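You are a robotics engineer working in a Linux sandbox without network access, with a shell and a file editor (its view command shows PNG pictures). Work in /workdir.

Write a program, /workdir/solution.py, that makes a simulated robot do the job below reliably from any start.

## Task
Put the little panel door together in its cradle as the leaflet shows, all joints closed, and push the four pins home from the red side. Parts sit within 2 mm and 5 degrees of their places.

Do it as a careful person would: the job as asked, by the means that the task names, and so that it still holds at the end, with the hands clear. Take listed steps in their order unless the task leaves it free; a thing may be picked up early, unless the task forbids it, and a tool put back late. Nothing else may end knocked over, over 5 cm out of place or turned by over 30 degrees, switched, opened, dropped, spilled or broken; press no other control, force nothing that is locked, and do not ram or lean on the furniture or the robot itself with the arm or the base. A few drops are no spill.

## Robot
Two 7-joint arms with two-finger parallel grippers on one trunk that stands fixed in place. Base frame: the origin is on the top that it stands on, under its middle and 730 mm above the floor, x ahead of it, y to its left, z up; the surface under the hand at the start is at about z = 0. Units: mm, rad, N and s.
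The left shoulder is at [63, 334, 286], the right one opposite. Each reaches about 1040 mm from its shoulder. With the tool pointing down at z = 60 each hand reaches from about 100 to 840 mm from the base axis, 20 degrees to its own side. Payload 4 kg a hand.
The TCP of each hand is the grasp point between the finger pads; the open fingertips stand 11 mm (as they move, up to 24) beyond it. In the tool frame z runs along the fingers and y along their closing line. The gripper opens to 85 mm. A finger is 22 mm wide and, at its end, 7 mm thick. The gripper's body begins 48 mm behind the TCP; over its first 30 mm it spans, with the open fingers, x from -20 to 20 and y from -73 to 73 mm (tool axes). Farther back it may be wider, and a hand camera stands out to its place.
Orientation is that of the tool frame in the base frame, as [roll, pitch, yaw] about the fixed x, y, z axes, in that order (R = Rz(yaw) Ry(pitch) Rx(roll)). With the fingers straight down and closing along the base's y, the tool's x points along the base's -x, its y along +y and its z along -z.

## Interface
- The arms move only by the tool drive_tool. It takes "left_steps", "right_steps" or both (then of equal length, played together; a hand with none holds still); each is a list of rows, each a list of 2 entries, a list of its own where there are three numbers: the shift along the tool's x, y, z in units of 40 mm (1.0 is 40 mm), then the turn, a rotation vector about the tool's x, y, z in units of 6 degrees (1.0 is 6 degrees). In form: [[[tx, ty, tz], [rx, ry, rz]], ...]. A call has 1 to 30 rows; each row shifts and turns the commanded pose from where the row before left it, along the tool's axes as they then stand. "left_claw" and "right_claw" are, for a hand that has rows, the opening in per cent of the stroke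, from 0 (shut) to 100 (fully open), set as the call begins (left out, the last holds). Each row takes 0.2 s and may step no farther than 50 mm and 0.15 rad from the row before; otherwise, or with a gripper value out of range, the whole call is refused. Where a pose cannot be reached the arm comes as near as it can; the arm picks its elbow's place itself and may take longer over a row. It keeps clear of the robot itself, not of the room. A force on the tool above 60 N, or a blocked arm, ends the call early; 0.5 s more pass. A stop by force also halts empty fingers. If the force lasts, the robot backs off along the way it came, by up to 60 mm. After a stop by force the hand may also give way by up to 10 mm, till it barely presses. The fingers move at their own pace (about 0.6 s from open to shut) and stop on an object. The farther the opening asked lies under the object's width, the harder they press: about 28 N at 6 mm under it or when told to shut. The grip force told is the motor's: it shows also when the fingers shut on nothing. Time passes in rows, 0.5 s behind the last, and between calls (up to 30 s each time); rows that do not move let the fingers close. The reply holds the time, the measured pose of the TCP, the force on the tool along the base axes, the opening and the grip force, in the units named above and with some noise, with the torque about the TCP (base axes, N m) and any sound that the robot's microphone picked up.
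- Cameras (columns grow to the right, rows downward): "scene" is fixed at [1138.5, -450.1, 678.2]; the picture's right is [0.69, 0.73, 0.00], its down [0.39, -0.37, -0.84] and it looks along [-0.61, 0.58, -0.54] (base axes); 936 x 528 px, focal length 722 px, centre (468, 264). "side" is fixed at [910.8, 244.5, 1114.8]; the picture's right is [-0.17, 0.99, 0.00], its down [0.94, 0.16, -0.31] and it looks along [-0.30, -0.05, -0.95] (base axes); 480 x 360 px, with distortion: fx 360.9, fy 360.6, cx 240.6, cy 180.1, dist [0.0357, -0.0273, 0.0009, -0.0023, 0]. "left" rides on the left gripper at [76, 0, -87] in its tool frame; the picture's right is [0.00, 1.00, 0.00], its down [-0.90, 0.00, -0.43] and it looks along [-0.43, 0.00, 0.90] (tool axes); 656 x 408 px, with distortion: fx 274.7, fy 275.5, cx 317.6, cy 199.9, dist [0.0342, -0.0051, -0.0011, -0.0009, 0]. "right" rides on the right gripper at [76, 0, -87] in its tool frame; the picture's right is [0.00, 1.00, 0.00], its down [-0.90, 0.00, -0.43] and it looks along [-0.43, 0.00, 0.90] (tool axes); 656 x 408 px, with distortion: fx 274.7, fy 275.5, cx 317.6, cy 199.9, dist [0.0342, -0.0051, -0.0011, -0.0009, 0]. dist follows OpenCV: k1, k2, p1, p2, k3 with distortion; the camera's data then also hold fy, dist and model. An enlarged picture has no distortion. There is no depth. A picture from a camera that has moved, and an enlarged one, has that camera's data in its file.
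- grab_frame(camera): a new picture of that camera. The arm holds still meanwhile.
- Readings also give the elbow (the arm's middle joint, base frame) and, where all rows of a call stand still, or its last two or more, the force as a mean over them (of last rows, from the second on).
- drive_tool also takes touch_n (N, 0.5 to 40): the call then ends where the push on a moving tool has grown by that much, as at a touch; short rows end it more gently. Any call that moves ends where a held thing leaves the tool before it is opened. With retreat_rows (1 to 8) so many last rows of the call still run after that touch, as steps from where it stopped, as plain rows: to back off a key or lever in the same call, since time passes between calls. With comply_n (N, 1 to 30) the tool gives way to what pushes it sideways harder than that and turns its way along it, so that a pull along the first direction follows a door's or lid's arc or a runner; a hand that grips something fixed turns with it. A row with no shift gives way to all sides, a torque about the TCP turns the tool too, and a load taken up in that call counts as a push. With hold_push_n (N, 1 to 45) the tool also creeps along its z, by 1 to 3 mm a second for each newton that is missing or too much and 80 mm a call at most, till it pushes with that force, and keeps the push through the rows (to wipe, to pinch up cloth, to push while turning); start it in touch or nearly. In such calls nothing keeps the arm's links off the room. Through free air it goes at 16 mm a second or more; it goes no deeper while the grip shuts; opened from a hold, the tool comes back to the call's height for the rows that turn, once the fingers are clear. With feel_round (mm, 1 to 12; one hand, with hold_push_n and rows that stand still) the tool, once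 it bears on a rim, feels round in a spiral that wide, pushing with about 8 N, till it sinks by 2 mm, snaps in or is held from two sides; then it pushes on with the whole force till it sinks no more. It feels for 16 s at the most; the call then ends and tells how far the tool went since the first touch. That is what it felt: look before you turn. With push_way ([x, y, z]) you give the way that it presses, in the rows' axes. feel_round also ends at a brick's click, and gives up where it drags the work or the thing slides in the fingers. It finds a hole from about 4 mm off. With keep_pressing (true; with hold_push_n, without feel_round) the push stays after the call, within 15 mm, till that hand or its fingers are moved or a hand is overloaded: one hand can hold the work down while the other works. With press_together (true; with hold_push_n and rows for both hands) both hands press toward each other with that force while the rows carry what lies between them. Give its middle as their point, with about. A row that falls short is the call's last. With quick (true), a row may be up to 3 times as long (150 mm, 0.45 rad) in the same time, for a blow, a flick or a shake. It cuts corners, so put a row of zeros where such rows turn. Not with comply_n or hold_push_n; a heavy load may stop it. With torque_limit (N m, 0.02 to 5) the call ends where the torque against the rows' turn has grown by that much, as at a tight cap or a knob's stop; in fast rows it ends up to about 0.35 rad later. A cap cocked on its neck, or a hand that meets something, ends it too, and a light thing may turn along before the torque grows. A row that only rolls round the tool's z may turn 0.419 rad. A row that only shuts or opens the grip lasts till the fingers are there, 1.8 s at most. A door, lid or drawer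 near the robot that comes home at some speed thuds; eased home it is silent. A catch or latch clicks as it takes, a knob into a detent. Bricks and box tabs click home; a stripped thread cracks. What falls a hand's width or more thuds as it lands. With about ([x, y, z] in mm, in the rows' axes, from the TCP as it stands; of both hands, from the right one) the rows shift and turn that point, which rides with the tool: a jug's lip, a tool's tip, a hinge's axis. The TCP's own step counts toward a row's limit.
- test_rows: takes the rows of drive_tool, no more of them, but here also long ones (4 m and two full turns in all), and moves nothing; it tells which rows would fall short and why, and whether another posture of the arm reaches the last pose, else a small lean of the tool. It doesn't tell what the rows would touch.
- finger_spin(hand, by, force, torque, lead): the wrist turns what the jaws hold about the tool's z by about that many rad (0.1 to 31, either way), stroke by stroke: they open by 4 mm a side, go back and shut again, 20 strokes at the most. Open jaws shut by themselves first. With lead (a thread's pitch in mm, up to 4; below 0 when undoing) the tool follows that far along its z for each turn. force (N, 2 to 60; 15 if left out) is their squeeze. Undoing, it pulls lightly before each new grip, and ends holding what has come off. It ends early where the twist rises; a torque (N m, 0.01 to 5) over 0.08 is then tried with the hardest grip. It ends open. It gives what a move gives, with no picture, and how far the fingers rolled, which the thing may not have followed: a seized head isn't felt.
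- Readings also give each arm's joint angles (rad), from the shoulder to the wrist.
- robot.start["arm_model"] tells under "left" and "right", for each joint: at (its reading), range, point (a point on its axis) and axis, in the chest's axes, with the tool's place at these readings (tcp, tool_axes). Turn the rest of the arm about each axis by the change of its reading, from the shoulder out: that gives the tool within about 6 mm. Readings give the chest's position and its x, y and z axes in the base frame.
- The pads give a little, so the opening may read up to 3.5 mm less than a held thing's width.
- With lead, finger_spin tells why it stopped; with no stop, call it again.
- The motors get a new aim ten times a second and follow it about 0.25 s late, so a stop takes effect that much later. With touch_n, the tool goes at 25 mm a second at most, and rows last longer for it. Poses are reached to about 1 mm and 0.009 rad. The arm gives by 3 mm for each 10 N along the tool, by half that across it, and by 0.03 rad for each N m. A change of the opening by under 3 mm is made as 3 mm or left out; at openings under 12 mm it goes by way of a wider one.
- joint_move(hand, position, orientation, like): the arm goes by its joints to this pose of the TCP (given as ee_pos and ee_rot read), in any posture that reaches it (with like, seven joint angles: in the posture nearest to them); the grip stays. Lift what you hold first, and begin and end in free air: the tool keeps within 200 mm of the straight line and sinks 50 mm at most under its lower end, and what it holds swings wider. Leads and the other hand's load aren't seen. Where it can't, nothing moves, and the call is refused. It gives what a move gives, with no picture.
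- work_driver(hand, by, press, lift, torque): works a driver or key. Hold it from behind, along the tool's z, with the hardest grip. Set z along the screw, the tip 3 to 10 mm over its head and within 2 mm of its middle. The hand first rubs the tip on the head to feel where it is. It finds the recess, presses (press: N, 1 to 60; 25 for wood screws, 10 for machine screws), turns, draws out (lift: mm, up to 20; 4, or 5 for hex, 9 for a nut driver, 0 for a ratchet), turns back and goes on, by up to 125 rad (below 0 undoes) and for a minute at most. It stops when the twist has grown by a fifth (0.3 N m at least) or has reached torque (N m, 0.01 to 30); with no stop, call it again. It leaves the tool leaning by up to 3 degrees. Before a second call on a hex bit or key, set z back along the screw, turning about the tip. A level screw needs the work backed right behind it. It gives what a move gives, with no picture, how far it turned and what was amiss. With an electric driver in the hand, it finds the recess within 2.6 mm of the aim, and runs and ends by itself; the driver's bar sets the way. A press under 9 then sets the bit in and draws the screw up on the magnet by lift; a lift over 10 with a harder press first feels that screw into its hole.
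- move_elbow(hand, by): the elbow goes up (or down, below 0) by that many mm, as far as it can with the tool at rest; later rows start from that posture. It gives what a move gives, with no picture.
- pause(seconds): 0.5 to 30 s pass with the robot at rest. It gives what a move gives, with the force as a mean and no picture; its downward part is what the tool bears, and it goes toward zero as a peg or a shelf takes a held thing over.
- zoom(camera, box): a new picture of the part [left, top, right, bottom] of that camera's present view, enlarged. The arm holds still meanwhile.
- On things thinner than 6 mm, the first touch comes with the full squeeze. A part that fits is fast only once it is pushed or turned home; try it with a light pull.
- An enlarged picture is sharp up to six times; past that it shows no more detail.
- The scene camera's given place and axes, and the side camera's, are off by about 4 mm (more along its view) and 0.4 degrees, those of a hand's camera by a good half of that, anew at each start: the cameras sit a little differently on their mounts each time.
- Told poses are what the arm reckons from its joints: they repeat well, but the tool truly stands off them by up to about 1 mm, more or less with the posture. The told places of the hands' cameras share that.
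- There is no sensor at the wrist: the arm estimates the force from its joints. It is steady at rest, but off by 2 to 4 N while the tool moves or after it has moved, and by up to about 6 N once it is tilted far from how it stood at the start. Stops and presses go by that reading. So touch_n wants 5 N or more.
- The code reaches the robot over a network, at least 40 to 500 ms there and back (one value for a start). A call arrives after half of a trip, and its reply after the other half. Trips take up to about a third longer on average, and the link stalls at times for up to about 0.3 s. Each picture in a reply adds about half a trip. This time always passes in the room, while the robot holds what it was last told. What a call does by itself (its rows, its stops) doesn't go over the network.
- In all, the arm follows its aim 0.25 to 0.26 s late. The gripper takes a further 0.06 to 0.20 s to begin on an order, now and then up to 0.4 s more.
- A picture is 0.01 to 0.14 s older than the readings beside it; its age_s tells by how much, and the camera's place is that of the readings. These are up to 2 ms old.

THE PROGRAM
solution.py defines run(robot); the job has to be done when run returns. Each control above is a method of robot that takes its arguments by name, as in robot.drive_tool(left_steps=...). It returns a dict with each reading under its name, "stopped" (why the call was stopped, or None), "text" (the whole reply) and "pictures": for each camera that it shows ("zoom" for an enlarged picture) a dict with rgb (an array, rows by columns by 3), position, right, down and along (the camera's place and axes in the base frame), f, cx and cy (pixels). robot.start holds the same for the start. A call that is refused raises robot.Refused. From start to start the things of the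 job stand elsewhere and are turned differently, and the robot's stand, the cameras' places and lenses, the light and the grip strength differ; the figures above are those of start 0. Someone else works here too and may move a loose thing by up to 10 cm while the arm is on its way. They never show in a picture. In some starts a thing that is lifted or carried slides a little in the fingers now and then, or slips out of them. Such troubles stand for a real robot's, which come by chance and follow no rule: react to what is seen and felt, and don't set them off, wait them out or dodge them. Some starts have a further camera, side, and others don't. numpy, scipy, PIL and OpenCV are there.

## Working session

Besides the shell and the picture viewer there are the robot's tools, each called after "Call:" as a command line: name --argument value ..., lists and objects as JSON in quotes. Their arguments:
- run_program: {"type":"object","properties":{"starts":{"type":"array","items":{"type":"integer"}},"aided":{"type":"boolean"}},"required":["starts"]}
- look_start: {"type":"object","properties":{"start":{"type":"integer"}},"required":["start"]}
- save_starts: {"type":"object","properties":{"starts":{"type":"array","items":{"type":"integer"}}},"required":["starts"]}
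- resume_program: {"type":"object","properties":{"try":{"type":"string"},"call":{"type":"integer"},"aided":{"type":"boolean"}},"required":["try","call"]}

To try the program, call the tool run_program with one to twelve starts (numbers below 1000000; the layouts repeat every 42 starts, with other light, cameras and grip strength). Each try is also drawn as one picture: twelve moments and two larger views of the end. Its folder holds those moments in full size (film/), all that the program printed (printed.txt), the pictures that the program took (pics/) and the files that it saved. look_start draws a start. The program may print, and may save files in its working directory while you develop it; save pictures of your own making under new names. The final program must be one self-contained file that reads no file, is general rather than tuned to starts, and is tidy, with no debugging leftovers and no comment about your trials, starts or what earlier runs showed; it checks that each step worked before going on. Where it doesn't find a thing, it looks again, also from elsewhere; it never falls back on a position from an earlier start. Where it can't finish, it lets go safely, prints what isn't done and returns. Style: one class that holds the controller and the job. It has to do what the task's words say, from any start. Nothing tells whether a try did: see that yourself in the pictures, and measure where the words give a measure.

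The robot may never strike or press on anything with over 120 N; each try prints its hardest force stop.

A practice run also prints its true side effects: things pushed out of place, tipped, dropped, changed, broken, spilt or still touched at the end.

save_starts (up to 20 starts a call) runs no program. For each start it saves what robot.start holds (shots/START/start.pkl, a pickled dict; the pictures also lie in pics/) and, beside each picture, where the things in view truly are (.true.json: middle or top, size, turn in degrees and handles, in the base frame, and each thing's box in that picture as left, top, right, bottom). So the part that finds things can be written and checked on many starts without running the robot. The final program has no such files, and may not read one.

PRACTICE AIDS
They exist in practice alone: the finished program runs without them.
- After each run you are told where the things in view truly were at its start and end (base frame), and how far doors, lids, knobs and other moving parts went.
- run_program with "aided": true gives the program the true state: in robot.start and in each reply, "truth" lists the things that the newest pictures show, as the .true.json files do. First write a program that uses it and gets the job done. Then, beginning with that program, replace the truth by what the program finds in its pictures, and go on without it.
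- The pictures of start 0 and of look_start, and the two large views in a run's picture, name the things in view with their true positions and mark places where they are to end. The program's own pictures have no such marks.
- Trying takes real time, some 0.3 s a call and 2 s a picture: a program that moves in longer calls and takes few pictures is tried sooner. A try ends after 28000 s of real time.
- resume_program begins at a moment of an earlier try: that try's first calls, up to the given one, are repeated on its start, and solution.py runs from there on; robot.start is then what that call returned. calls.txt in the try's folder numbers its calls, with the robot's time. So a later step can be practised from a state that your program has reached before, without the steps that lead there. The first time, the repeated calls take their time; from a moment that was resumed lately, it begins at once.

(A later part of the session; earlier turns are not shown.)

```bash
cd /workdir && cat dev/f_survey.py dev/g_plan.py
```

```text
    def looks_round(self, hand, centre, radius, distance, lean, headings):
        """Pictures of a place from these compass headings, each leaning that many degrees off the vertical."""
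        ways = [turn(h * DEG * Z) @ (np.sin(lean * DEG), 0, np.cos(lean * DEG)) for h in headings]
        return [view for view in (self.look(hand, centre, radius, distance, way) for way in ways) if view]

    def screens(self, *leave_out):
        return boxes_of([t for t in self.things if not among(t, leave_out)])

    def nearer_hand(self, point):
        return min(HANDS, key=lambda hand: np.linalg.norm(point - self.arms[hand].shoulder))

    def use(self, hand):
        """Gets the other hand out of this one's way."""
        self.park(other_hand(hand))

    # ------------------------------------------------------------ the survey

    def find_landmarks(self):
        """Finds the cradle, the two boards and the leaflet in wide pictures."""
        rounds = [("left", (560, 480), (540, 180), (380, 250)), ("right", (520, -110), (290, -170)),
                  ("left", (700, 300), (450, 650), (450, 0)), ("right", (450, 60), (600, -300), (200, -350))]
        found, views = {}, {hand: [] for hand in HANDS}
        for number, (hand, *spots) in enumerate(rounds):
            self.use(hand)
            views[hand] += [v for v in (self.look(hand, np.r_[spot, 0], 900, 500) for spot in spots) if v]
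            for kind in LANDMARK_EDGES:
                if kind not in found and (number or kind != "stile board"):
                    best = find_standing(kind, views[hand], list(found.values()))
                    log(kind, hand, vars(best).get("share"), best.score)
                    if best.score > (4.5 if kind == "leaflet" else 6) and best.share > 0.52:
                        found[kind] = best
            if len(found) == len(LANDMARK_EDGES):
                return found
        raise Stuck("cannot find the " + " or the ".join(set(LANDMARK_EDGES) - set(found)))

    def align_camera(self, hand, mark):
        """Finds how the camera truly sits on the hand, from pictures of a landmark at three rolls of the wrist."""
        poses = pose(pointing_down(np.arange(12) * 30 * DEG), mark.T[:3, 3] + 270 * Z)
        rolls, views = postures(self.arms[hand], poses, 0)[0][:, 6], []
        for roll in np.array([2.3, 0.2, -1.9]) * np.sign(self.joints(hand)[6]):
            if self.travel_to_any(hand, poses, 3 * np.abs(rolls - roll)):
                views.append(self.shoot(hand, mark.T[:3, 3] + 30 * Z, 170))
        if len(views) < 3:
            views += self.looks_round(hand, mark.T[:3, 3] + 30 * Z, 170, 330, 25, (90, 180, 270))
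        options = [thing(mark.kind, mark.T @ pose(turn(angle * Z))) for angle in (0, np.pi)]
        for option in options:
            option.fix = calibrate(option, views, self.screens(mark))
            for view in views:
                view.T = view.told @ option.fix
            option.share = edge_support([option], views, self.screens(mark))[0]
        best = max(options, key=lambda option: option.share)
        log("calibrated", hand, [o.share for o in options], best.fix[:3, 3])
        mark.T, self.mount_fix[hand] = best.T, best.fix
        for view in views:
            view.T = view.told @ best.fix
        return views

    def inspect(self, hand, part, views):
        """Looks at a stile or rail till it is clear what it is and where its groove lies."""
        length = part.T[:3, 0 if part.kind == "stile" else 2]
        sides = [s * axis for axis in part.T[:3, :3].T for s in (1, -1) if abs(axis @ length) < 0.5 and abs(axis[2]) < 0.75]
        sides.sort(key=lambda side: side @ (part.T[:3, 3] - self.arms[hand].shoulder))
        ways = [(unit(side * (1, 1, 0)) + slant * length) * (1, 1, 0) + rise * Z
                for rise, slant in ((1.1, 0), (1.4, 0.8), (1.4, -0.8)) for side in sides]
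        views = list(views) if part.kind == "stile" else []
        while True:
            best, lead = identify(part, views, self.screens(part))
            log("identify", best.kind, best.T[:3, 3], best.T[:3, 2], lead, len(views))
            if lead > 1.2 and len(views) > 1 or not ways:
                break
            view = self.look(hand, part.T[:3, 3], part.shape.radius + 20, 230, ways.pop(0))
            if view:
                views.append(view)
                fit([part], views, self.screens(part), loose(part, 1.5, 1.5))
        vars(part).update(vars(best))

    def missing(self):
        """How many of each family of parts are still to be found."""
        lack = Counter(family(place.kind) for step in self.steps for place in step)
        return lack - Counter(family(t.kind) for t in self.things)

    def forget(self, part):
        self.things = [t for t in self.things if t is not part]

    def update(self, hand, views, centre, families):
        """Forgets the loose parts that the views show to be gone, and finds missing ones of these families."""
        for part in [part for part in self.loose_parts() if np.linalg.norm(part.T[:3, 3] - centre) < 220]:
            seen, screens = thing(part.kind, part.T), self.screens(part)
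            if refit([seen], views, screens, [loose(part, 2, 2)]) < 0.3 and edge_support([part], views, screens)[1] > 40:
                log("gone", part.kind, part.T[:3, 3])
                self.forget(part)
                families = [*families, family(part.kind)]
        before = len(self.things)
        for name in ("panel", "stile", "rail", "pin"):
            lack = self.missing()[name] * (name in families)
            if lack and name == "panel":
                self.things += find_panels(self.boards[1], views, self.things)
            elif lack and name == "pin":
                self.things += find_pins(lack, views, self.things)
            elif lack:
                self.things += find_bars("end rail" if name == "rail" else name, lack, views, self.things, centre, 450)
        self.unknown_height = LYING
        for part in self.things[before:]:
            log("found", part.kind, part.T[:3, 3], part.share, part.amount, part.colour)
            if family(part.kind) in ("stile", "rail"):
                self.inspect(hand, part, views)

    def search(self, near, families, most=20, views=None):
        """Looks for missing parts round near and then further afield; tells whether any turned up."""
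        start, end = (board.T[:3, 3] for board in self.boards)
        side = 190 * unit(np.cross(Z, end - start))
        spots = [start + along * (end - start) + across * side
                 for along, across in product(np.linspace(-0.25, 1.25, 6), (-1, 0, 1))]
        near, lack = near * (1, 1, 0), self.missing().total()
        spots = sorted((s for s in spots if np.linalg.norm(s - near) > 90), key=lambda s: np.linalg.norm(s - near))
        views = views or {hand: [] for hand in HANDS}
        for spot in [near, *spots][:most]:
            if not set(families) & set(self.missing()):
                break
            hand, self.unknown_height = self.nearer_hand(spot), UPRIGHT
            log("search", hand, spot, self.missing())
            self.use(hand)
            more = self.looks_round(hand, spot + 15 * Z, 190, 340, 25, range(30, 360, 72 if spot is near else 120))
            views[hand] = (views[hand] + more)[-9:]
            keep("search", (views[hand], [(t.kind, t.T) for t in self.things], spot))
            self.update(hand, views[hand], spot, families)
        return self.missing().total() < lack

    def fence_in(self, leaflet):
        """Keeps the arms off the wall behind the leaflet, and off whatever lies beyond the two boards."""
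        start, end = (board.T[:3, 3] for board in self.boards)
        along, back = unit(end - start), leaflet.T[:3, 1]
        axes = np.array([back, np.cross(Z, along), *(board.T[:3, k] for board in self.boards for k in (0, 1))])
        back = unit(np.round(0.7 * axes @ back) @ axes * (1, 1, 0))
        self.walls = np.array([wall(leaflet.T[:3, 3], back, 310), wall(start, -along, 400, TALLEST),
                               wall(end, along, 400, TALLEST)])

    def survey(self):
        """Finds everything that the job needs."""
        for hand in HANDS:
            self.move(hand, shifted(self.tool(hand), max(0, 340 - self.tool(hand)[2, 3]) * Z))
        marks = self.find_landmarks()
        self.things, self.cradle = list(marks.values()), marks["cradle"]
        self.boards = marks["stile board"], marks["rail board"]
        self.fence_in(marks["leaflet"])
        for hand, mark, board, families in (("right", self.boards[0], self.boards[0], ("stile", "pin")),
                                            ("left", self.cradle, self.boards[1], ("panel", "rail"))):
            self.unknown_height = UPRIGHT
            self.use(hand)
            self.align_camera(hand, mark)
            views = self.looks_round(hand, board.T[:3, 3] + 15 * Z, 265, 410, 23, range(0, 360, 60))
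            fit([board], views, self.screens(board), freedom(*STANDING))
            keep("board", (views, [(t.kind, t.T) for t in self.things]))
            self.update(hand, views, board.T[:3, 3], families)
            self.search(board.T[:3, 3], families, 5, {hand: views, other_hand(hand): []})

    def find_door(self, hand):
        """Finds the cradle anew, with all that stands in it."""
        door, middle = [self.cradle, *self.placed_parts()], self.cradle.T[:3, 3]
        self.move(hand, shifted(self.tool(hand), 90 * Z))
        self.unknown_height = TALLEST
        views = self.looks_round(hand, middle, 330, 520, 18, (0, 120, 240)) + [self.overview(middle, 330)]
        self.unknown_height = LYING
        found = find_standing("cradle", views, [t for t in self.things if not among(t, door)])
        log("door found", vars(found).get("T"), found.score, vars(found).get("share"))
        if found.score < 4:
            raise Stuck("cannot find the cradle again")
        nudge(door, step_to(self.cradle.T, found.T))

    # ------------------------------------------------------------ planning

    def placed_parts(self):
        return [place.part for step in self.steps for place in step if place.part]

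    def loose_parts(self):
        return [t for t in self.things if t.kind in GRASPS and not among(t, self.placed_parts())]

    def stop_at(self, place):
        """A place in the door as the end of a leg: the bottom stile's goes by the cradle, the others by that stile."""
        first = self.steps[0][0]
        door = self.cradle.T if place is first or not first.part else first.part.T @ inverse(first.T)
        return Record(T=door @ place.T, out=door[:3, :3] @ place.out * (place.depth + HOVER), place=place, aloft=False)

    def access(self, hand, part, stop, other=None, crowd=NO_BOXES):
        """For each grasp, the best tool pose to take the part at this stop or to leave it there, and its cost.

        The part comes or goes along the vector stop.out; the open hand comes or goes along its own axis.
        Given the access at the leg's other end, only the grasps that are best there are weighed.
        """
        table = other.table if other else GRASPS[part.kind]
        costs = other.total if other else table.cost
        wanted = np.argsort(costs)[:min(150 if other and not stop.place else len(costs), np.isfinite(costs).sum())]
        fixed = np.concatenate([self.obstacles(hand, part), crowd])
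        poses = (stop.T @ np.array(part.shape.same))[None] @ table.G[wanted, None]
        wrist = poses[..., :3, 3] - self.arms[hand].hand * poses[..., :3, 2]
        possible = (wrist[..., 2] > 50) & (poses[..., 2, 2] < (0.6 if stop.aloft else 0.1))
        possible &= np.linalg.norm(wrist - self.arms[hand].shoulder, axis=-1) < self.arms[hand].upper + self.arms[hand].fore
        cost, posture = np.full(poses.shape[:2], np.inf), np.zeros(poses.shape[:2] + (7,))
        for width in np.unique(table.width[wanted]):
            i, j = np.nonzero(possible & (table.width[wanted] == width)[:, None])
            shut, wide = hand_boxes(width), hand_boxes(width + 7)
            room = np.full(len(i), 12.0)
            for boxes, back, share, slack in ((wide[[0, 6]], 0, 0, 0), (wide, 0, 0, 0), (shut, 0, 0, 0), (wide, 30, 0, 1),
                                              (wide, 65, 0, 2), (wide, BACK, 0, 12), (shut, 0, 0.3, 0),
                                              (shut, 0, 0.65, 1), (shut, 0, 1, 2)):
                if len(i):
                    tool = shifted(poses[i, j] @ pose(p=-back * Z), share * stop.out)
                    room = np.minimum(room, clearance(placed(tool, boxes), fixed, 12 + slack) - slack)
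                    i, j, room = (a[room > self.least_room] for a in (i, j, room))
            if len(i):
                at = poses[i, j]
                posture[i, j], cost[i, j] = self.reach(
                    hand, np.stack([at, at @ pose(p=-BACK * Z), shifted(at, stop.out)], 1), fixed)
                cost[i, j] += 4 * np.exp((0.8 - room) / 1.5) + 0.1 * (12 - room) + self.blindness(hand, stop, at)
                for tool in self.failed[hand]:
                    cost[i, j] += 4 * (np.linalg.norm(apply(at, [0 * Z, -60 * Z, 60 * X]) - apply(tool, [0 * Z, -60 * Z, 60 * X]),
                                                      axis=-1).max(-1) < 25)
        best = (np.arange(len(wanted)), cost.argmin(1))
        found = Record(hand=hand, stop=stop, table=table, cost=np.full(len(costs), np.inf), tool=np.zeros((len(costs), 4, 4)),
                       q=np.zeros((len(costs), 7)))
        found.cost[wanted], found.tool[wanted], found.q[wanted] = cost[best], poses[best], posture[best]
        found.total = table.cost + found.cost
        return found

    def blindness(self, hand, stop, tools):
        """The cost of tool poses from which the camera cannot see the part's leading end go in."""
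        if not stop.place:
            return 0.0
        if stop.place.kind in ("stile", "panel"):
            return 1.5 * (1 + tools[:, 2, 2])
        tip = apply(stop.T, (0, 0, -PIN_END if stop.place.kind == "pin" else -RAIL_END))
        p = apply(inverse(tools @ self.mount[hand]), [tip, tip - 30 * unit(stop.out)])
        off = np.abs(np.arctan2(p[..., 1], p[..., 2]) + 5 * DEG) / DEG
        return np.clip((off[:, 0] - 22) / 10, 0, 3) + np.clip((off[:, 1] - 32) / 4, 0, 6)

    @np.errstate(invalid="ignore")
    def leg(self, part, take, put):
        """The best grasp for one hand's move of the part from one stop to the next."""
        k = (take.total + put.cost).argmin()
        ends = [Record(**vars(end.stop), tool=end.tool[k], q=end.q[k]) for end in (take, put)]
        return Record(part=part, hand=take.hand, cost=take.total[k] + put.cost[k], take=ends[0], put=ends[1],
                      width=take.table.width[k], terms=(take.total[k] - take.cost[k], take.cost[k], put.cost[k]))

    def stop_of(self, part):
        """Where the part lies, with the way along which it lifts clear of what is round it."""
        if part.out is not None:
            return Record(T=part.T, out=part.out, place=None, aloft=False, snag=0)
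        fixed = self.screens(part)
        upright = max((s * part.T[:3, k] for k in range(3) for s in (1, -1)), key=lambda axis: axis[2])
        ways = [upright if part.kind == "panel" else Z] + [unit(Z + lean * turn(k * np.pi / 4 * Z) @ X)
                                                           for lean in (0.3, 0.8) for k in range(8)]
        here, rise = clearance(boxes_of([part]), fixed), np.arange(4, 200, 6.0)
        options = []
        for way in ways:
            gaps = clearance(placed(shifted(part.T, rise[:, None] * way), part.shape.boxes), fixed)
            end = next(iter(np.nonzero((gaps > 15) & (rise > 50))[0]), len(rise) - 1)
            options.append((max(min(here, 0) - gaps[:end + 1].min() - 1, 0), rise[end] * way))
        snag, out = min(options, key=lambda option: option[0])
        return Record(T=part.T, out=out, place=None, aloft=False, snag=snag)

    def takes(self, part):
        """Each hand's access to the part where it lies."""
        stop = self.stop_of(part)
        return [self.access(hand, part, stop) for hand in HANDS]

    def rests(self, part):
        """For each way that the part can lie on a board, the stop with the most room round it."""
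        form, length = part.shape, X if part.kind == "stile" else Z
        for at in PANEL_STANDS if part.kind == "panel" else ():
            T = self.boards[1].T @ pose(p=at) @ PANEL_IN_STAND
            if clearance(placed(T, form.boxes), self.screens(part, self.boards[1])) > 0:
                yield Record(T=T, out=60 * Z, place=None, aloft=False)
        spots = np.array(list(product(range(-100, 101, 20), range(-140, 141, 20), [BOARD_TOP])))
        for board, up, yaw in product(self.boards, RESTS_ON[part.kind], np.arange(12) * 30 * DEG):
            R = turn(yaw * Z) @ frame(up, length).T
            poses = pose(R, spots - (form.corners @ R[2]).min() * Z)
            poses = board.T @ poses[(np.abs(apply(poses, form.corners)[..., :2]) < (128, 158)).all((1, 2))]
            others = np.concatenate([self.screens(part, board), boxes_of([board])[1:]])
            room = clearance(placed(poses, form.boxes), others, 60)
            if room.max(initial=0) > 10:
                best = (room - 0.04 * np.linalg.norm(poses[:, :3, 3], axis=1)).argmax()
                yield Record(T=poses[best], out=55 * Z, place=None, aloft=False)

    def meetings(self, part):
        """Stops in the air where one hand can pass a stile to the other."""
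        for ahead, yaw, roll in product((480, 600), np.arange(6) * 30 * DEG, np.arange(8) * 45 * DEG):
            if part.kind == "stile":
                yield Record(T=pose(turn(yaw * Z) @ turn(roll * X), (ahead, 0, 370)), out=Z, place=None, aloft=True)

    def detours(self, part, takes, puts, stops):
        """Plans in two legs by way of one of the stops."""
        for stop in stops:
            seconds = [self.leg(part, self.access(put.hand, part, stop, put), put) for put in puts]
            for second, take in product(sorted(seconds, key=lambda leg: leg.cost)[:2], takes):
                if np.isfinite(second.cost) and not (stop.aloft and take.hand == second.hand):
                    crowd = NO_BOXES
                    if stop.aloft:
                        crowd = grown(np.concatenate([
                            placed(second.take.tool @ pose(p=-np.arange(0, BACK + 1, 50)[:, None] * Z),
                                   hand_boxes(second.width + 45)).reshape(-1, 4, 4),
                            link_boxes(self.arms[second.hand], second.take.q)]), 15)
                    yield [self.leg(part, take, self.access(take.hand, part, stop, take, crowd)), second]

    def present_hold(self, hand):
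        """The access to a part that the hand holds already."""
        hold, free = self.held[hand], np.zeros(1)
        return Record(hand=hand, stop=Record(T=hold.part.T, aloft=False, snag=0), cost=free, total=free,
                      tool=self.tool(hand)[None], q=self.joints(hand)[None],
                      table=Record(G=inverse(hold.in_tool)[None], width=np.array([hold.width]), cost=free))

    def plan(self, places):
        """The cheapest legs that bring a part to one of the places, or None."""
        def cost(legs):
            return sum(leg.cost + 2 for leg in legs) + 3 * legs[0].take.snag

        stops = [self.stop_at(place) for place in places]
        for self.least_room in ROOMS:
            takes = [(self.held[hand].part, [self.present_hold(hand)]) for hand in HANDS if self.held[hand]]
            takes = takes or [(part, self.takes(part)) for part in self.loose_parts()
                              if any(place.kind == part.kind for place in places)]
            plans = [[self.leg(part, take, self.access(take.hand, part, stop, take))] for part, options in takes
                     for take, stop in product(options, stops) if stop.place.kind == part.kind]
            for ways, limit in ((self.rests, 11), (self.meetings, 30)):
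                for part, options in takes:
                    options = [take for take in options if np.isfinite(take.cost).any()]
                    if options and min(map(cost, plans), default=np.inf) > limit:
                        puts = [self.access(hand, part, stop) for hand, stop in product(HANDS, stops)
                                if stop.place.kind == part.kind]
                        plans += self.detours(part, options, puts, ways(part))
            if np.isfinite(min(map(cost, plans), default=np.inf)):
                return min(plans, key=cost)
        return None

    def plan_aside(self, part, takes):
        """The cheapest leg that lays the part on a board, as a list of one, or None."""
        legs = [self.leg(part, take, self.access(take.hand, part, stop, take))
                for take, stop in product(takes, self.rests(part))]
        return sorted((leg for leg in legs if np.isfinite(leg.cost)), key=lambda leg: leg.cost)[:1]
```

```bash
cd /workdir && sed -n 1,250p dev/h_job.py
```

```text
    # ------------------------------------------------------------ measuring a part

    def overview(self, centre, radius):
        """A view from the scene camera, enlarged round the ball that is given."""
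        robot = [placed(self.tool(hand), hand_boxes(self.opening(hand))) for hand in HANDS]
        robot += [link_boxes(self.arms[hand], self.joints(hand)) for hand in HANDS]
        picture = self.zoom("scene", camera_pose(self.lens["scene"]), centre, radius)
        return view_of(picture, self.mount_fix["scene"], np.concatenate(robot))

    def register(self, view, parts):
        """Corrects the scene camera's pose by these parts in its view; tells whether they show well enough."""
        seen, screens = [thing(part.kind, part.T) for part in parts], self.screens(*parts)
        for shift, angle in ((2, 0.15),) if self.registered else ((9, 0.4), (3, 0.4)):
            fit(seen, [view], screens, freedom(shift, angle))
        share, amount = edge_support(seen, [view], screens)
        log("  scene", step_to(parts[0].T, seen[0].T), share, amount)
        view.T = parts[0].T @ inverse(seen[0].T) @ view.T
        if share < 0.55 or amount < 60:
            return False
        self.mount_fix["scene"], self.registered = inverse(view.told) @ view.T, True
        return True

    def sight(self, hand, part, place, freedoms):
        """Measures the door, and a part at or near its place in it; returns the views, or None if the door is not there."""
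        door = [self.cradle, *self.placed_parts()]
        middle, radius, screens = part.T[:3, 3], part.shape.radius + 45, self.screens(*door)
        own = self.shoot(hand, middle, radius)
        far = self.overview((middle + self.stop_at(place).T[:3, 3]) / 2, radius + 50)
        blind = self.registered and edge_support(door, [own], screens)[1] < 40
        views = [own, far] if blind else [own]
        dbg = self.cradle.T
        share = refit(door, views, screens, [freedom((s, s, 0.7), (0.1, 0.1, s / 5)) for s in (1.5, 7)], 0.6)
        log("  door", step_to(dbg, self.cradle.T), edge_support(door, views, screens), blind)
        if share < DOUBTFUL:
            picture("own", own, self.things)
            return None
        if not blind and self.register(far, door):
            views.append(far)
        if door[1:]:
            fit(door[1:], views, self.screens(*door[1:]),
                freedom((0.4, 0.3, 0.15), (0.4, 0.05, 0.1), self.cradle.T[:3, :3]), search=False)
        dbg = part.T
        keep("sight", (views, part.kind, part.T, [(t.kind, t.T) for t in self.things if t is not part], self.tool(hand), freedoms))
        part.share = refit([part], views, self.screens(part), freedoms, 0.8)
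        log("  part", step_to(dbg, part.T), [edge_support([part], [v], self.screens(part)) for v in views])
        picture("own", own, self.things), picture("far", far, self.things)
        if self.held[hand]:
            self.held[hand].in_tool = inverse(self.tool(hand)) @ part.T
        return views

    def depth_in(self, hand, place):
        """How deep the held pin is in its hole, allowing for how far the door has leant or slid away before it."""
        stop, door = self.stop_at(place), self.placed_parts()
        seen, at = [thing(part.kind, part.T) for part in door], stop.T[:3, 3]
        views = [self.shoot(hand, at, 75)] + [self.overview(at, 120)] * self.registered
        keep("depth", (views, [(t.kind, t.T) for t in door], self.screens(*door), at, self.cradle.T))
        share = refit(seen, views, self.screens(*door), [freedom((0.4, slide, 0.5), (lean, 0.05, lean / 4), self.cradle.T[:3, :3])
                                                         for slide, lean in ((0.5, 0.3), (1.5, 2.2), (5, 2.2))], 1)
        off = self.held[hand].part.T[:3, 3] - apply(seen[0].T @ inverse(door[0].T), at)
        log("  depth", place.depth - off @ unit(stop.out), "nominal", place.depth - (self.held[hand].part.T[:3, 3] - at) @ unit(stop.out), share, truths(self)[:80])
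        return place.depth - off @ unit(stop.out) if share > DOUBTFUL else 0.0

    def slides(self, hand, *sizes):
        """Freedoms of a part between the hand's pads, each by so many mm and degrees."""
        return [freedom((size, 0.4, size), (0.4, size, 0.4), self.tool(hand)[:3, :3]) for size in sizes]

    def nearest_as(self, part, T):
        """The pose that stands for T by the part's symmetry and is nearest to the part's own."""
        if part.kind == "pin":
            return pose(turn(np.cross(part.T[:3, 2], T[:3, 2])) @ part.T[:3, :3], T[:3, 3])
        return min((T @ same for same in part.shape.same), key=lambda option: apart(option, part.T)[1])

    def offsets(self, part, place):
        """How far the part's ends stand proud of their places, and how far they lie aside of its way in."""
        stop = self.stop_at(place)
        size = np.abs(part.shape.corners).max(0)
        ends = np.array([-1, 1])[:, None] * size * (size == size.max())
        off = apply(part.T, ends) - apply(self.nearest_as(part, stop.T), ends)
        proud = off @ unit(stop.out)
        return proud, np.linalg.norm(off - proud[:, None] * unit(stop.out), axis=1)

    def misfit(self, part, place, short=0.0):
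        """How far the part's ends lie, at the most, from where they belong that far short of its place."""
        proud, aside = self.offsets(part, place)
        return max(np.abs(proud - short).max(), 0.5 * (aside.max() - 1.5))

    # ------------------------------------------------------------ taking and leaving

    def settle(self, hand, T):
        """Takes out what the joints' friction has left of a move to T."""
        for _ in range(3):
            distance, angle = apart(self.tool(hand), T)
            if distance > 0.35 or angle > 0.003:
                self.move(hand, between(self.tool(hand), T, 0.8 if distance < 1.5 else 1), 10)

    def advance(self, hand, T, pace, force):
        """Goes toward T at pace mm a row till the push has grown by force, and eases off; returns the distance left."""
        distance, angle = apart(self.tool(hand), T)
        rows = int(np.ceil(max(distance / pace, angle / 0.05, 1)))
        finished = self.drive(hand, between(self.tool(hand), T, np.arange(1, rows + 1) / rows), touch_n=force)
        left = apart(self.tool(hand), T)[0]
        log("    advance", finished, left, self.force(hand), self.opening(hand))
        if finished and left > 2:
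            self.drive(hand, between(T, self.tool(hand), [0.3, 0.6, 0.9]), start=T)
        return left

    def roomy_opening(self, hand, part, T, width):
        """The widest opening at which the hand can come to T or leave it."""
        fixed, way = self.obstacles(hand, part), T @ pose(p=-np.arange(0, 70, 15)[:, None] * Z)
        openings = width + np.arange(7, 24, 2)
        gaps = np.array([clearance(placed(way, hand_boxes(opening)), fixed).min() for opening in openings])
        return openings[gaps >= min(gaps[0] - 0.3, 3)].max()

    def holding(self, hand):
        """Whether the part is still between the fingers."""
        return bool(self.held[hand]) and self.opening(hand) > 0.4 * self.held[hand].width

    def gripping(self, hand):
        """Whether the part is held by the faces that were meant."""
        return bool(self.held[hand]) and abs(self.opening(hand) - self.held[hand].width) < 3.5

    def release(self, hand):
        """Opens the hand and draws it back along its axis."""
        hold, self.held[hand] = self.held[hand], None
        self.set_opening(hand, self.roomy_opening(hand, hold.part, self.tool(hand), max(hold.width, self.opening(hand))))
        self.move(hand, self.tool(hand) @ pose(p=-BACK * Z), 20)

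    def look_again(self, hand, part, enough):
        """Measures the part from the open hand behind it; tells whether it still lies about where it did."""
        views, screens = [self.shoot(hand, part.T[:3, 3], part.shape.radius + 25)], self.screens(part)
        dbg = part.T
        keep("hover", (views, part.kind, part.T, screens))
        angle = min(1 / DEG / part.shape.radius, 3)
        share = refit([part], views, screens, [freedom((s, s, 0.7), (angle, angle, s * angle)) for s in (2, 5)], 0.65)
        log("hover", part.kind, step_to(dbg, part.T), share, edge_support([part], views, screens)[1], colour_support(part, views, screens))
        picture("hover", views[0], self.things)
        if share > (0.35 if self.doubted else enough):
            return True
        self.doubted = True
        self.forget(part)
        return False

    def take(self, leg):
        """Grasps the part and lifts it clear; tells whether it is in the hand."""
        hand, part, giver = leg.hand, leg.part, other_hand(leg.hand)
        if not leg.take.aloft:
            self.use(hand)
        if not self.travel(hand, leg.take.tool @ pose(p=-BACK * Z), leg.take.q):
            return False
        self.set_opening(hand, leg.width + 45)
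        grasp = inverse(self.nearest_as(part, leg.take.T)) @ leg.take.tool
        if not self.look_again(hand, part, 0.58):
            return False
        self.set_opening(hand, self.roomy_opening(hand, part, part.T @ grasp, leg.width))
        self.advance(hand, part.T @ grasp @ pose(p=-45 * Z), 5, 12)
        if not self.look_again(hand, part, 0.42):
            self.move(hand, part.T @ grasp @ pose(p=-BACK * Z), 20)
            return False
        seen, T = part.T, part.T @ grasp
        self.settle(hand, T @ pose(p=-45 * Z))
        if self.advance(hand, T, 4, 10) < 4:
            self.set_opening(hand, 0)
        log("closed", step_to(T, self.tool(hand)), self.opening(hand), self.force(hand))
        in_tool = inverse(self.tool(hand)) @ seen
        in_tool[1, 3] = (inverse(T) @ seen)[1, 3]
        self.held[hand] = Record(part=part, in_tool=in_tool, width=leg.width)
        if not self.gripping(hand):
            self.release(hand)
            return False
        if leg.take.aloft:
            self.release(giver)
            self.park(giver)
        part.out, self.doubted = None, False
        self.move(hand, shifted(self.tool(hand), leg.take.out), 12)
        return self.gripping(hand)

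    def tool_for(self, hand, T):
        """The tool's pose that holds its part at T."""
        return self.nearest_as(self.held[hand].part, T) @ inverse(self.held[hand].in_tool)

    def set_down(self, leg):
        """Lays the part on a board, feeling for it."""
        hand, part = leg.hand, leg.part
        refit([part], [self.shoot(hand, part.T[:3, 3], part.shape.radius + 25)], self.screens(part), self.slides(hand, 3, 10))
        self.held[hand].in_tool = inverse(self.tool(hand)) @ part.T
        T = self.tool_for(hand, leg.put.T)
        self.move(hand, shifted(T, leg.put.out - 15 * Z))
        if self.advance(hand, shifted(T, 6 * Z), 4, 8) < 3:
            self.advance(hand, shifted(T, -4 * Z), 1, 6)
        if not self.holding(hand):
            return False
        self.release(hand)
        part.T = shifted(self.nearest_as(part, leg.put.T), (part.T - leg.put.T)[:3, 3] * (1, 1, 0))
        return True

    def put_down(self, hand):
        """Frees the hand: lays its part on a board, or failing that lowers it onto what is under it."""
        for leg in self.plan_aside(self.held[hand].part, [self.present_hold(hand)]) if self.holding(hand) else ():
            if self.travel(hand, shifted(leg.put.tool, leg.put.out), leg.put.q) and self.set_down(leg):
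                return
        if self.holding(hand):
            self.advance(hand, shifted(self.tool(hand), -self.tool(hand)[2, 3] * Z), 5, 6)
        self.release(hand)

    def drag(self, part):
        """Draws a part that cannot be grasped toward more room, under the tips of the shut fingers."""
        fixed, shares = self.screens(part), np.linspace(0, 1, 9)[:, None]
        ways = np.array([length * turn(k * 20 * DEG * Z) @ X for k in range(18) for length in (40, 70, 100)])
        gaps = clearance(placed(shifted(part.T, ways[:, None] * shares + 3 * Z), part.shape.boxes), fixed)
        room = clearance(placed(shifted(part.T, ways + 20 * Z), part.shape.boxes), fixed[fixed[:, 2, 3] > 12], 60)
        merit = room + 4 * np.minimum(gaps.min(1) - np.minimum(gaps[:, 0], 0), 0) - 0.1 * np.linalg.norm(ways, axis=1)
        top = apply(part.T, 0 * Z) + Z * (part.shape.boxes[0, 3, :3] / np.maximum(np.abs(part.T[2, :3]), 0.01)).min()
        turns = np.concatenate([turn(lean * DEG * unit(np.cross(Z, -top))) @ pointing_down(np.arange(24) * 15 * DEG)
                                for lean in (0, 20, 35)])
        tools = pose(turns, top - fingertip(0) * turns[:, :, 2])
        hand = self.nearer_hand(top)
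        self.use(hand)
        for way in ways[np.argsort(-merit)[:12]]:
            stations = shifted(tools[:, None], np.r_[[60 * Z], shares * way, [way + 60 * Z]])
            q, cost = self.reach(hand, stations, fixed)
            cost += np.where(clearance(placed(stations, hand_boxes(0)), fixed).min(1) > 3, 0, np.inf)
            log("DRAG", part.kind, way, cost.min())
            if np.isfinite(cost.min()):
                self.set_opening(hand, 0)
                start, touch = stations[cost.argmin(), :2]
                if self.travel(hand, start, q[cost.argmin()]):
                    self.advance(hand, shifted(touch, -8 * Z), 3, 6)
                    spy(self, "drag", top)
                    self.drive(hand, shifted(self.tool(hand), np.linspace(0, 1, 16)[:, None] * way), hold_push_n=8,
                               push_way=list(-touch[2, :3]))
                    log("  dragged", self.reading["stopped"], self.tool(hand)[:3, 3] - touch[:3, 3], self.force(hand))
                    spy(self, "drag", top)
                    self.move(hand, shifted(self.tool(hand), 60 * Z), 15)
                    part.T = shifted(part.T, way)
                    return

    # ------------------------------------------------------------ fitting

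    def line_up(self, hand, place, short, offset=0 * X):
        """The tool's pose that holds its part that far short of the place."""
        stop = self.stop_at(place)
        return self.tool_for(hand, shifted(stop.T, short * unit(stop.out) + self.cradle.T[:3, :3] @ offset))

    def check_hold(self, hand, place):
        """Measures the door and the part in the hand; tells whether the part can go in as it is held."""
        part = self.held[hand].part
        views = self.sight(hand, part, place, self.slides(hand, 4, 12))
        if not views:
            self.find_door(hand)
```

```bash
cd /workdir && sed -n 250,490p dev/h_job.py; cat dev/y_debug.py dev/z_run.py dev/ld.py dev/w3.py dev/sm.sh; sed -n 78,96p dev/d_find.py
```

```text
            self.find_door(hand)
            return False
        if family(part.kind) == "rail":
            best, lead = identify(part, views, self.screens(part))
            log("  identity", best.kind, apart(best.T, part.T)[1], lead)
            if lead > 1.2 and (best.kind != part.kind or part.kind == "end rail" and apart(best.T, part.T)[1] > 1):
                vars(part).update(vars(best))
                self.held[hand].in_tool = inverse(self.tool(hand)) @ part.T
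                return False
        room = clearance(placed(self.line_up(hand, place, 0), hand_boxes(self.opening(hand) + 5)),
                         self.obstacles(hand))
        log("  room", room)
        return part.share > 0.35 and room > -2.5

    def push_home(self, hand, place, offset):
        """One try at lowering the held part into its place; tells whether it is in."""
        part = self.held[hand].part
        for short, pace, checked in ((place.depth - 10, 1.2, place.yields), (6, 4, False), (-7, 1, True)):
            left = self.advance(hand, self.line_up(hand, place, short, offset * (short > 6)), pace, 12)
            if not self.gripping(hand) or left > 3 and short > 6:
                return False
            if checked:
                seen = self.sight(hand, part, place, self.slides(hand, 1.5, 5))
                log("  misfit", short, self.misfit(part, place, max(short, 0)))
                if not seen or self.misfit(part, place, max(short, 0)) > 5.5:
                    return False
        return True

    def wiggle(self, hand):
        """Circles a little in the plane of the door, so that a pin that has caught finds its way."""
        angle = np.arange(1, 19)[:, None] * 45 * DEG
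        circles = np.minimum(0.9 + 0.1 * angle, 14.2 - angle) * (np.cos(angle) * self.cradle.T[:3, 0] + np.sin(angle) * Z)
        self.drive(hand, shifted(self.tool(hand), circles), touch_n=10)

    def push_pin(self, hand, place, offset):
        """One try at pushing the held pin in, by strokes that the door can follow if it binds; tells whether it is in."""
        deep, before = 0.0, -STROKE
        while before + 3 < deep < place.depth - 3 and self.gripping(hand):
            aim = min(deep + STROKE, place.depth + 2.5)
            self.advance(hand, self.line_up(hand, place, place.depth - aim, offset), 1.2, 7)
            before, deep = deep, self.depth_in(hand, place)
            if deep < min(aim, place.depth) - 3:
                self.wiggle(hand)
                deep = self.depth_in(hand, place)
        return max(before, deep) > 7.5

    def face_place(self, hand, place):
        """Takes the camera to where it sees the place from the red side; tells whether it could."""
        self.use(hand)
        toward = self.cradle.T[:3, :3] @ (0.6 * np.sign(place.T[0, 3]), -0.45 if place.kind == "pin" else -1, 1)
        return self.face(hand, self.stop_at(place).T[:3, 3], 200 + SHAPES[place.kind].radius, toward)

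    def seated(self, hand, place, part, limits):
        """Checks with the empty hand that the part sits home, by a limit for the first look and one for a second."""
        place.part, axes = part, self.stop_at(place).T[:3, :3]
        freedoms = [freedom(1.5, 1 / DEG / part.shape.radius), freedom((0.8, 0.8, 8), 1.5 / DEG / part.shape.radius, axes),
                    freedom(6, 4 / DEG / part.shape.radius)]
        for second_look, limit in enumerate(limits):
            if second_look and not self.face_place(hand, place):
                break
            part.T, part.share = self.stop_at(place).T, 0.0
            if not self.sight(hand, part, place, freedoms):
                self.find_door(hand)
            log("RESULT", place.name, part.share, self.misfit(part, place), self.offsets(part, place), truths(self))
            if part.share > DOUBTFUL and self.misfit(part, place) < limit:
                part.T = self.stop_at(place).T
                return True
        return False

    def press(self, part, place):
        """Gives a pin that stands proud one stroke with the tips of the shut fingers; returns the hand that did."""
        stop, proud = self.stop_at(place), self.offsets(part, place)[0].mean()
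        self.least_room = ROOMS[0]
        best = min((self.access(hand, part, stop, Record(table=PRESSES, total=PRESSES.cost)) for hand in HANDS),
                   key=lambda access: access.total.min())
        hand, tool, out = best.hand, best.tool[best.total.argmin()], unit(stop.out)
        log("PRESS", place.name, hand, proud, best.total, tool[:3, 2])
        if not np.isfinite(best.total.min()):
            raise Stuck("there is no way to press the " + place.name + " home")
        self.use(hand)
        self.set_opening(hand, 0)
        if self.travel(hand, shifted(tool, stop.out), best.q[best.total.argmin()]):
            self.move(hand, shifted(tool, (proud + 4) * out), 15)
            self.settle(hand, shifted(tool, (proud + 4) * out))
            self.advance(hand, shifted(tool, (max(proud, 3) - STROKE) * out), 1, 9)
            spy(self, "press")
            self.move(hand, shifted(tool, stop.out), 10)
        else:
            self.failed[hand].append(tool)
        return hand

    def secure(self, hand, place, part):
        """Tells whether the part is home, after pressing it if it is a pin; else it counts as loose or lost."""
        strokes = 0
        while not self.seated(hand, place, part, (1.3, 2.0) if part.kind != "pin" else (0.7, 0.7 + 0.3 * min(strokes, 3))):
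            place.part = None
            if part.share < DOUBTFUL:
                self.forget(part)
                return False
            if part.kind != "pin" or self.offsets(part, place)[1].max() > 6:
                part.out = self.stop_at(place).out
                return False
            if (strokes := strokes + 1) > 5:
                raise Stuck("the " + place.name + " does not go home")
            hand = self.press(part, place)
        return True

    def insert(self, leg):
        """Lines the part up with its place and pushes it home, feeling to either side where it does not go in."""
        hand, part, place = leg.hand, leg.part, leg.put.place
        if not self.check_hold(hand, place):
            return False
        for aside in (0, 0, 1.1, -1.1, 2.2, -2.2):
            self.advance(hand, self.line_up(hand, place, place.depth + 4), 5, 10)
            if not (self.gripping(hand) and self.sight(hand, part, place, self.slides(hand, 1.2, 5))):
                break
            offset = aside * np.cross(place.out, X)
            self.settle(hand, self.line_up(hand, place, place.depth + 4, offset))
            if (self.push_pin if part.kind == "pin" else self.push_home)(hand, place, offset):
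                self.release(hand)
                return self.secure(hand, place, part)
            log("RETRY", place.name)
            spy(self, place.name)
            if not self.gripping(hand):
                break
            self.withdraw(hand, place, 10)
        if self.holding(hand):
            self.withdraw(hand, place, HOVER)
        return False

    def withdraw(self, hand, place, clear):
        """Draws the held part straight out till it is that far clear of its way in."""
        stop = self.stop_at(place)
        out = unit(stop.out)
        way = place.depth + clear - (self.held[hand].part.T - stop.T)[:3, 3] @ out
        self.move(hand, shifted(self.tool(hand), max(way, 0) * out), 5)

    # ------------------------------------------------------------ the job

    def carry_out(self, leg):
        """Does one leg; tells whether it went as planned."""
        hand, put = leg.hand, leg.put
        if not (self.held[hand] or self.take(leg)):
            return False
        if not (self.travel(hand, shifted(put.tool, put.out), put.q) and self.gripping(hand)):
            return False
        return put.aloft or (self.insert(leg) if put.place else self.set_down(leg))

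    def recover(self, leg):
        """After a leg that went wrong: finds the part again if it has moved or slipped in the hand."""
        part, place = leg.part, leg.put.place
        for hand in HANDS:
            if self.held[hand] and not self.gripping(hand):
                log("SLIPPED", part.kind, part.T[:3, 3], self.opening(hand))
                self.put_down(hand)
                if place and self.misfit(part, place) < place.depth + HOVER + 10:
                    self.secure(hand, place, part)
                else:
                    self.forget(part)
        if among(part, self.things):
            self.failed[leg.hand] += [leg.put.tool if self.held[leg.hand] else leg.take.tool]
        else:
            self.search(part.T[:3, 3], [family(part.kind)])

    def fill(self, step):
        """Fills the places of one step."""
        tries, self.reviewed = 6 + 4 * len(step), False
        while places := [place for place in step if not place.part]:
            if (tries := tries - 1) < 0:
                raise Stuck("the " + places[0].name + " does not go in")
            legs = self.plan(places) or self.make_room(places)
            log("PLAN", places[0].name, [(l.hand, l.put.place and l.put.place.name, np.array(l.terms), l.width, l.take.tool[:3, 2], l.put.tool[:3, 2]) for l in legs], self.least_room, self.reading["time"])
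            failed = next((leg for leg in legs if not self.carry_out(leg)), None)
            if failed:
                log("FAILED", failed.part.kind)
                self.recover(failed)
            checkpoint(self, places[0].name)

    def make_room(self, places):
        """Where no plan is open: puts down what is held, moves a part that is in the way, or looks at the parts anew."""
        for hand in HANDS:
            if self.held[hand]:
                self.put_down(hand)
                return []
        name = family(places[0].kind)
        wanted = [part for part in self.loose_parts() if any(place.kind == part.kind for place in places)]
        for part, other in product(wanted, self.loose_parts()):
            if other is not part and other.kind != "panel" and apart(part.T, other.T)[0] < 250:
                self.forget(other)
                freed = any(np.isfinite(take.cost).any() for take in self.takes(part))
                self.things.append(other)
                if freed and (legs := self.plan_aside(other, self.takes(other))):
                    return legs
        if wanted and self.reviewed and name != "panel":
            self.drag(max(wanted, key=lambda part: part.T[2, 3]))
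        self.reviewed = True
        near = (wanted or [self.boards[name in ("rail", "panel")]])[0].T[:3, 3]
        self.things = [t for t in self.things if family(t.kind) != name or not among(t, self.loose_parts())]
        if not self.search(near, [name]):
            raise Stuck("cannot find the " + places[0].name)
        return []

    def check_pins(self):
        """Looks at each pin once more; tells whether all sit home."""
        hand, places = self.nearer_hand(self.cradle.T[:3, 3]), self.steps[-2] + self.steps[-1]
        return all([self.secure(hand, place, place.part) for place in places if self.face_place(hand, place)])

    def assemble(self):
        for _ in range(3):
            for step in self.steps:
                self.fill(step)
            if self.check_pins():
                return
        raise Stuck("the pins do not stay home")

    def finish(self):
        """Puts down what the hands still hold and takes them clear."""
        for hand in HANDS:
            if self.held[hand]:
                self.put_down(hand)
        for hand in HANDS:
            self.park(hand)

    def run(self):
        try:
            if not self.things:
                self.survey()
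                checkpoint(self, "survey")
            self.assemble()
            print("The door is assembled and pinned.")
        except (Stuck, self.robot.Refused) as trouble:
            print(f"Stopped: {trouble}. Not done:",
                  ", ".join(place.name for step in self.steps for place in step if not place.part))
        self.finish()


import pickle as _pk, os as _os, time as _tm
np.set_printoptions(precision=2, suppress=True, linewidth=200, legacy="1.25")
_KEPT, _CALLS, _N = {}, [0], [0]
def _fmt(a):
    if isinstance(a, (float, np.floating)): return "%.2f" % a
    if isinstance(a, (list, tuple)): return "(" + " ".join(map(_fmt, a)) + ")"
    if isinstance(a, np.ndarray) and a.shape == (6,): return _fmt(a[:3]) + _fmt(a[3:] / DEG)
    if isinstance(a, np.ndarray) and a.ndim == 1: return "[" + " ".join("%.1f" % v for v in a) + "]"
    return str(a)
def log(*a):
    with open("log.txt", "a") as f: f.write("%d " % _CALLS[0] + " ".join(map(_fmt, a)) + "\n")
def _strip(x):
    if isinstance(x, Record) and hasattr(x, "rgb"): return Record(**{**vars(x), "cache": {}})
    if isinstance(x, (list, tuple)): return type(x)(map(_strip, x))
    return x
def keep(key, x):
    _N[0] += 1
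    _pk.dump(_strip(x), open("%s_%03d.pkl" % (key, _CALLS[0]), "wb"))
def picture(tag, v, things):
    im = v.rgb.copy()
    for t in things:
        line = outline(v, t, boxes_of([o for o in things if o is not t]))
        for u in line.uv: cv2.circle(im, tuple(np.round(u * 8).astype(int)), 7, (0, 255, 255) if t.kind in GRASPS else (60, 60, 255), -1, cv2.LINE_AA, 3)
    cv2.imwrite("o_%03d_%s.jpg" % (_CALLS[0], tag), im[..., ::-1])
def spy(job, tag, centre=None, radius=170):
    p = job.scene; C = camera_pose(p)
    c = apply(inverse(C), apply(job.cradle.T, (0, 0, 130)) if centre is None else centre)
    m = p["f"] * c[:2] / c[2] + (p["cx"], p["cy"]); h = p["f"] * radius / c[2] * np.array((1.5, 1))
    size = np.array(p["rgb"].shape[1::-1]); h = np.minimum(h, size / 2); m = np.clip(m, h, size - h)
    cv2.imwrite("s_%03d_%s.jpg" % (_CALLS[0], tag.replace(" ", "_")), job.robot.zoom(camera="scene", box=list(np.r_[m - h, m + h]))["pictures"]["zoom"]["rgb"][..., ::-1])
def checkpoint(job, name):
    log("CHECKPOINT", name, job.reading["time"])
    _pk.dump({k: _strip(v) for k, v in vars(job).items() if k != "robot"} | {"reading": {k: v for k, v in job.reading.items() if k != "pictures"}}, open("ck_%d.pkl" % _CALLS[0], "wb"))
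_TRUTH = []
def truths(job):
    rows = [(family(t["name"]), np.array(t.get("centre", t.get("top")), float), t.get("tilt"), t.get("yaw")) for t in _TRUTH]
    c = [r for r in rows if r[0] == "cradle"]
    if not c: return ""
    F = inverse(pose(job.cradle.T[:3, :3], c[0][1] - 32 * Z))
    return " ".join("%s%s/%s" % (n[:2], np.round(apply(F, p)).astype(int).tolist(), t) for n, p, t, _ in rows if n != "cradle" and np.linalg.norm(apply(F, p)[:2] / (150, 70)) < 1.2).replace(", ", ",")
_JOB, _TOLD = [], set()
def _watch():
    job = _JOB[0]
    if not job.things or not job.placed_parts() and job.missing(): return
    for t in _TRUTH:
        fam, c = family(t["name"]), np.array(t.get("centre", t.get("top")))
        if fam in ("stile", "rail", "pin", "panel", "cradle"):
            d = min([np.linalg.norm((o.T[:3, 3] - c) * (1, 1, fam != "cradle")) for o in job.things if family(o.kind) == fam] + [999])
            if d > 7 and (fam, *c) not in _TOLD and not any(h and family(h.part.kind) == fam for h in job.held.values()):
                _TOLD.add((fam, *c)); log("TRUTH-OFF", t["name"], c, t.get("yaw"), t.get("tilt"), d)
class _Counted:
    def __init__(s, robot): s._r = robot; s.start = robot.start; s.Refused = robot.Refused
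    def __getattr__(s, n):
        f = getattr(s._r, n)
        def call(**k):
            _CALLS[0] += 1
            if _CALLS[0] > 1100: raise SystemExit("too many calls")
            try: r = f(**k)
            except s.Refused as e:
                log("REFUSED", n, e); raise
            if r.get("truth"):
                _TRUTH[:] = r["truth"]; _watch()
            if r.get("stopped") and "touch_n" not in k: log("STOPPED", n, r["stopped"])
            return r
        return call
def make_job(robot):
    robot = _Counted(robot)
    if robot.start["time"] > 0:
        path = open("/workdir/resume.txt").read().strip()
        job = DoorJob.__new__(DoorJob); vars(job).update(_pk.load(open(path, "rb"))); job.robot = robot; job.reading = robot.start
        _CALLS[0] = int(path.split("_")[-1][:-4])
        for t in job.things: t.shape = SHAPES[t.kind]
        job.fence_in(next(t for t in job.things if t.kind == "leaflet"))
        _JOB.append(job)
        return job, True
    job = DoorJob(robot); job.scene = robot.start["pictures"]["scene"]
    _JOB.append(job)
    return job, False
def run(robot):
    job, resumed = make_job(robot)
    job.run()
    job.look("left", job.cradle.T[:3, 3] + 120 * Z, 200, 400); log("END", job.reading["time"], truths(job)); job.park("left"); spy(job, "end")
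import sys, pickle
sys.path.insert(0, '/workdir')
from solution import *
import solution
def load(p): return pickle.load(open(p, 'rb'))
solution.log=lambda *a: print(*map(solution._fmt,a)); log=solution.log
def job_at(path,start=None):
    import re
    s=int(re.search(r'start(\d+)',path)[1]); ck=load(path)
    j=DoorJob(Record(start=load(f'/workdir/shots/{s%42 if start is None else start}/start.pkl')))
    steps=j.steps
    vars(j).update(ck)
    for t in j.things: t.shape=SHAPES[t.kind]
    return j
def show(legs):
    return [(l.hand,l.part.kind,l.put.place and l.put.place.name,np.array(l.terms),l.width,l.take.tool[:3,2],l.put.tool[:3,2]) for l in legs or []]
from ld import *
import sys,time
for ck in sys.argv[1:]:
  j=job_at('/workdir/runs/%s.pkl'%ck); print(ck)
  for st in j.steps:
    pl=[p for p in st if not p.part]
    if pl: break
  for walls in (j.walls, j.walls[1:]):
   j.walls=walls
   for j.least_room in ROOMS:
    for part in j.loose_parts():
      if any(part.kind==p.kind for p in pl):
        tk=j.takes(part); print('  walls',len(walls),j.least_room,part.kind,part.T[:3,3],[(np.isfinite(t.total).sum(),round(t.total.min(),1)) for t in tk], 'puts',[[np.isfinite(j.access(h,part,j.stop_at(p)).total).sum() for h in HANDS] for p in pl if p.kind==part.kind])
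   t=time.time(); print(pl[0].name, show(j.plan(pl)), round(time.time()-t))
#!/bin/bash
# summary of a batch: sm.sh RUNNUMBER
for d in /workdir/runs/$1_start*; do echo "== $(basename $d) $(tail -1 $d/printed.txt | cut -c1-150)"; grep -E "${2:-FAILED|SLIPPED|RETRY|TRUTH-OFF|STOPPED|gone|search|door found|PRESS|DRAG}" $d/log.txt | cut -c1-${3:-130} | head -${4:-14}; done
        def facing(normals, points):
            return eye @ normals.T > (normals * points).sum(1)

        uv, spots = pixel(form.points[k]), pixel(form.spots[s])
        shown = facing(form.normals[k, 0], form.points[k]) | facing(form.normals[k, 1], form.points[k])
        edges = shown * on_edges(view, uv, pixel(form.points[k] + form.along[k]) - uv, blur)
        agree = colour_maps(view)[(form.spot_colours[s], *pixels(view, spots))] * in_frame(view, spots)
        score[first:first + 4000] += edges.mean(1) + 0.4 * (agree * facing(form.spot_normals[s], form.spots[s])).mean(1)
    return score / len(views)


def colour_support(part, views, screens):
    """How well the part's faces have their colours in the pictures, from -1 to 1."""
    form, agree = part.shape, [np.zeros(1)]
    for view in views:
        toward = unit(apply(inverse(part.T), view.T[:3, 3]) - form.spots)
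        keep = in_sight(view, part, form.spots, screens, (toward * form.spot_normals).sum(1) > 0.25)
        uv = project(view, apply(part.T, form.spots[keep]))[0]
        agree.append(colour_maps(view)[(form.spot_colours[keep], *pixels(view, uv))])
```

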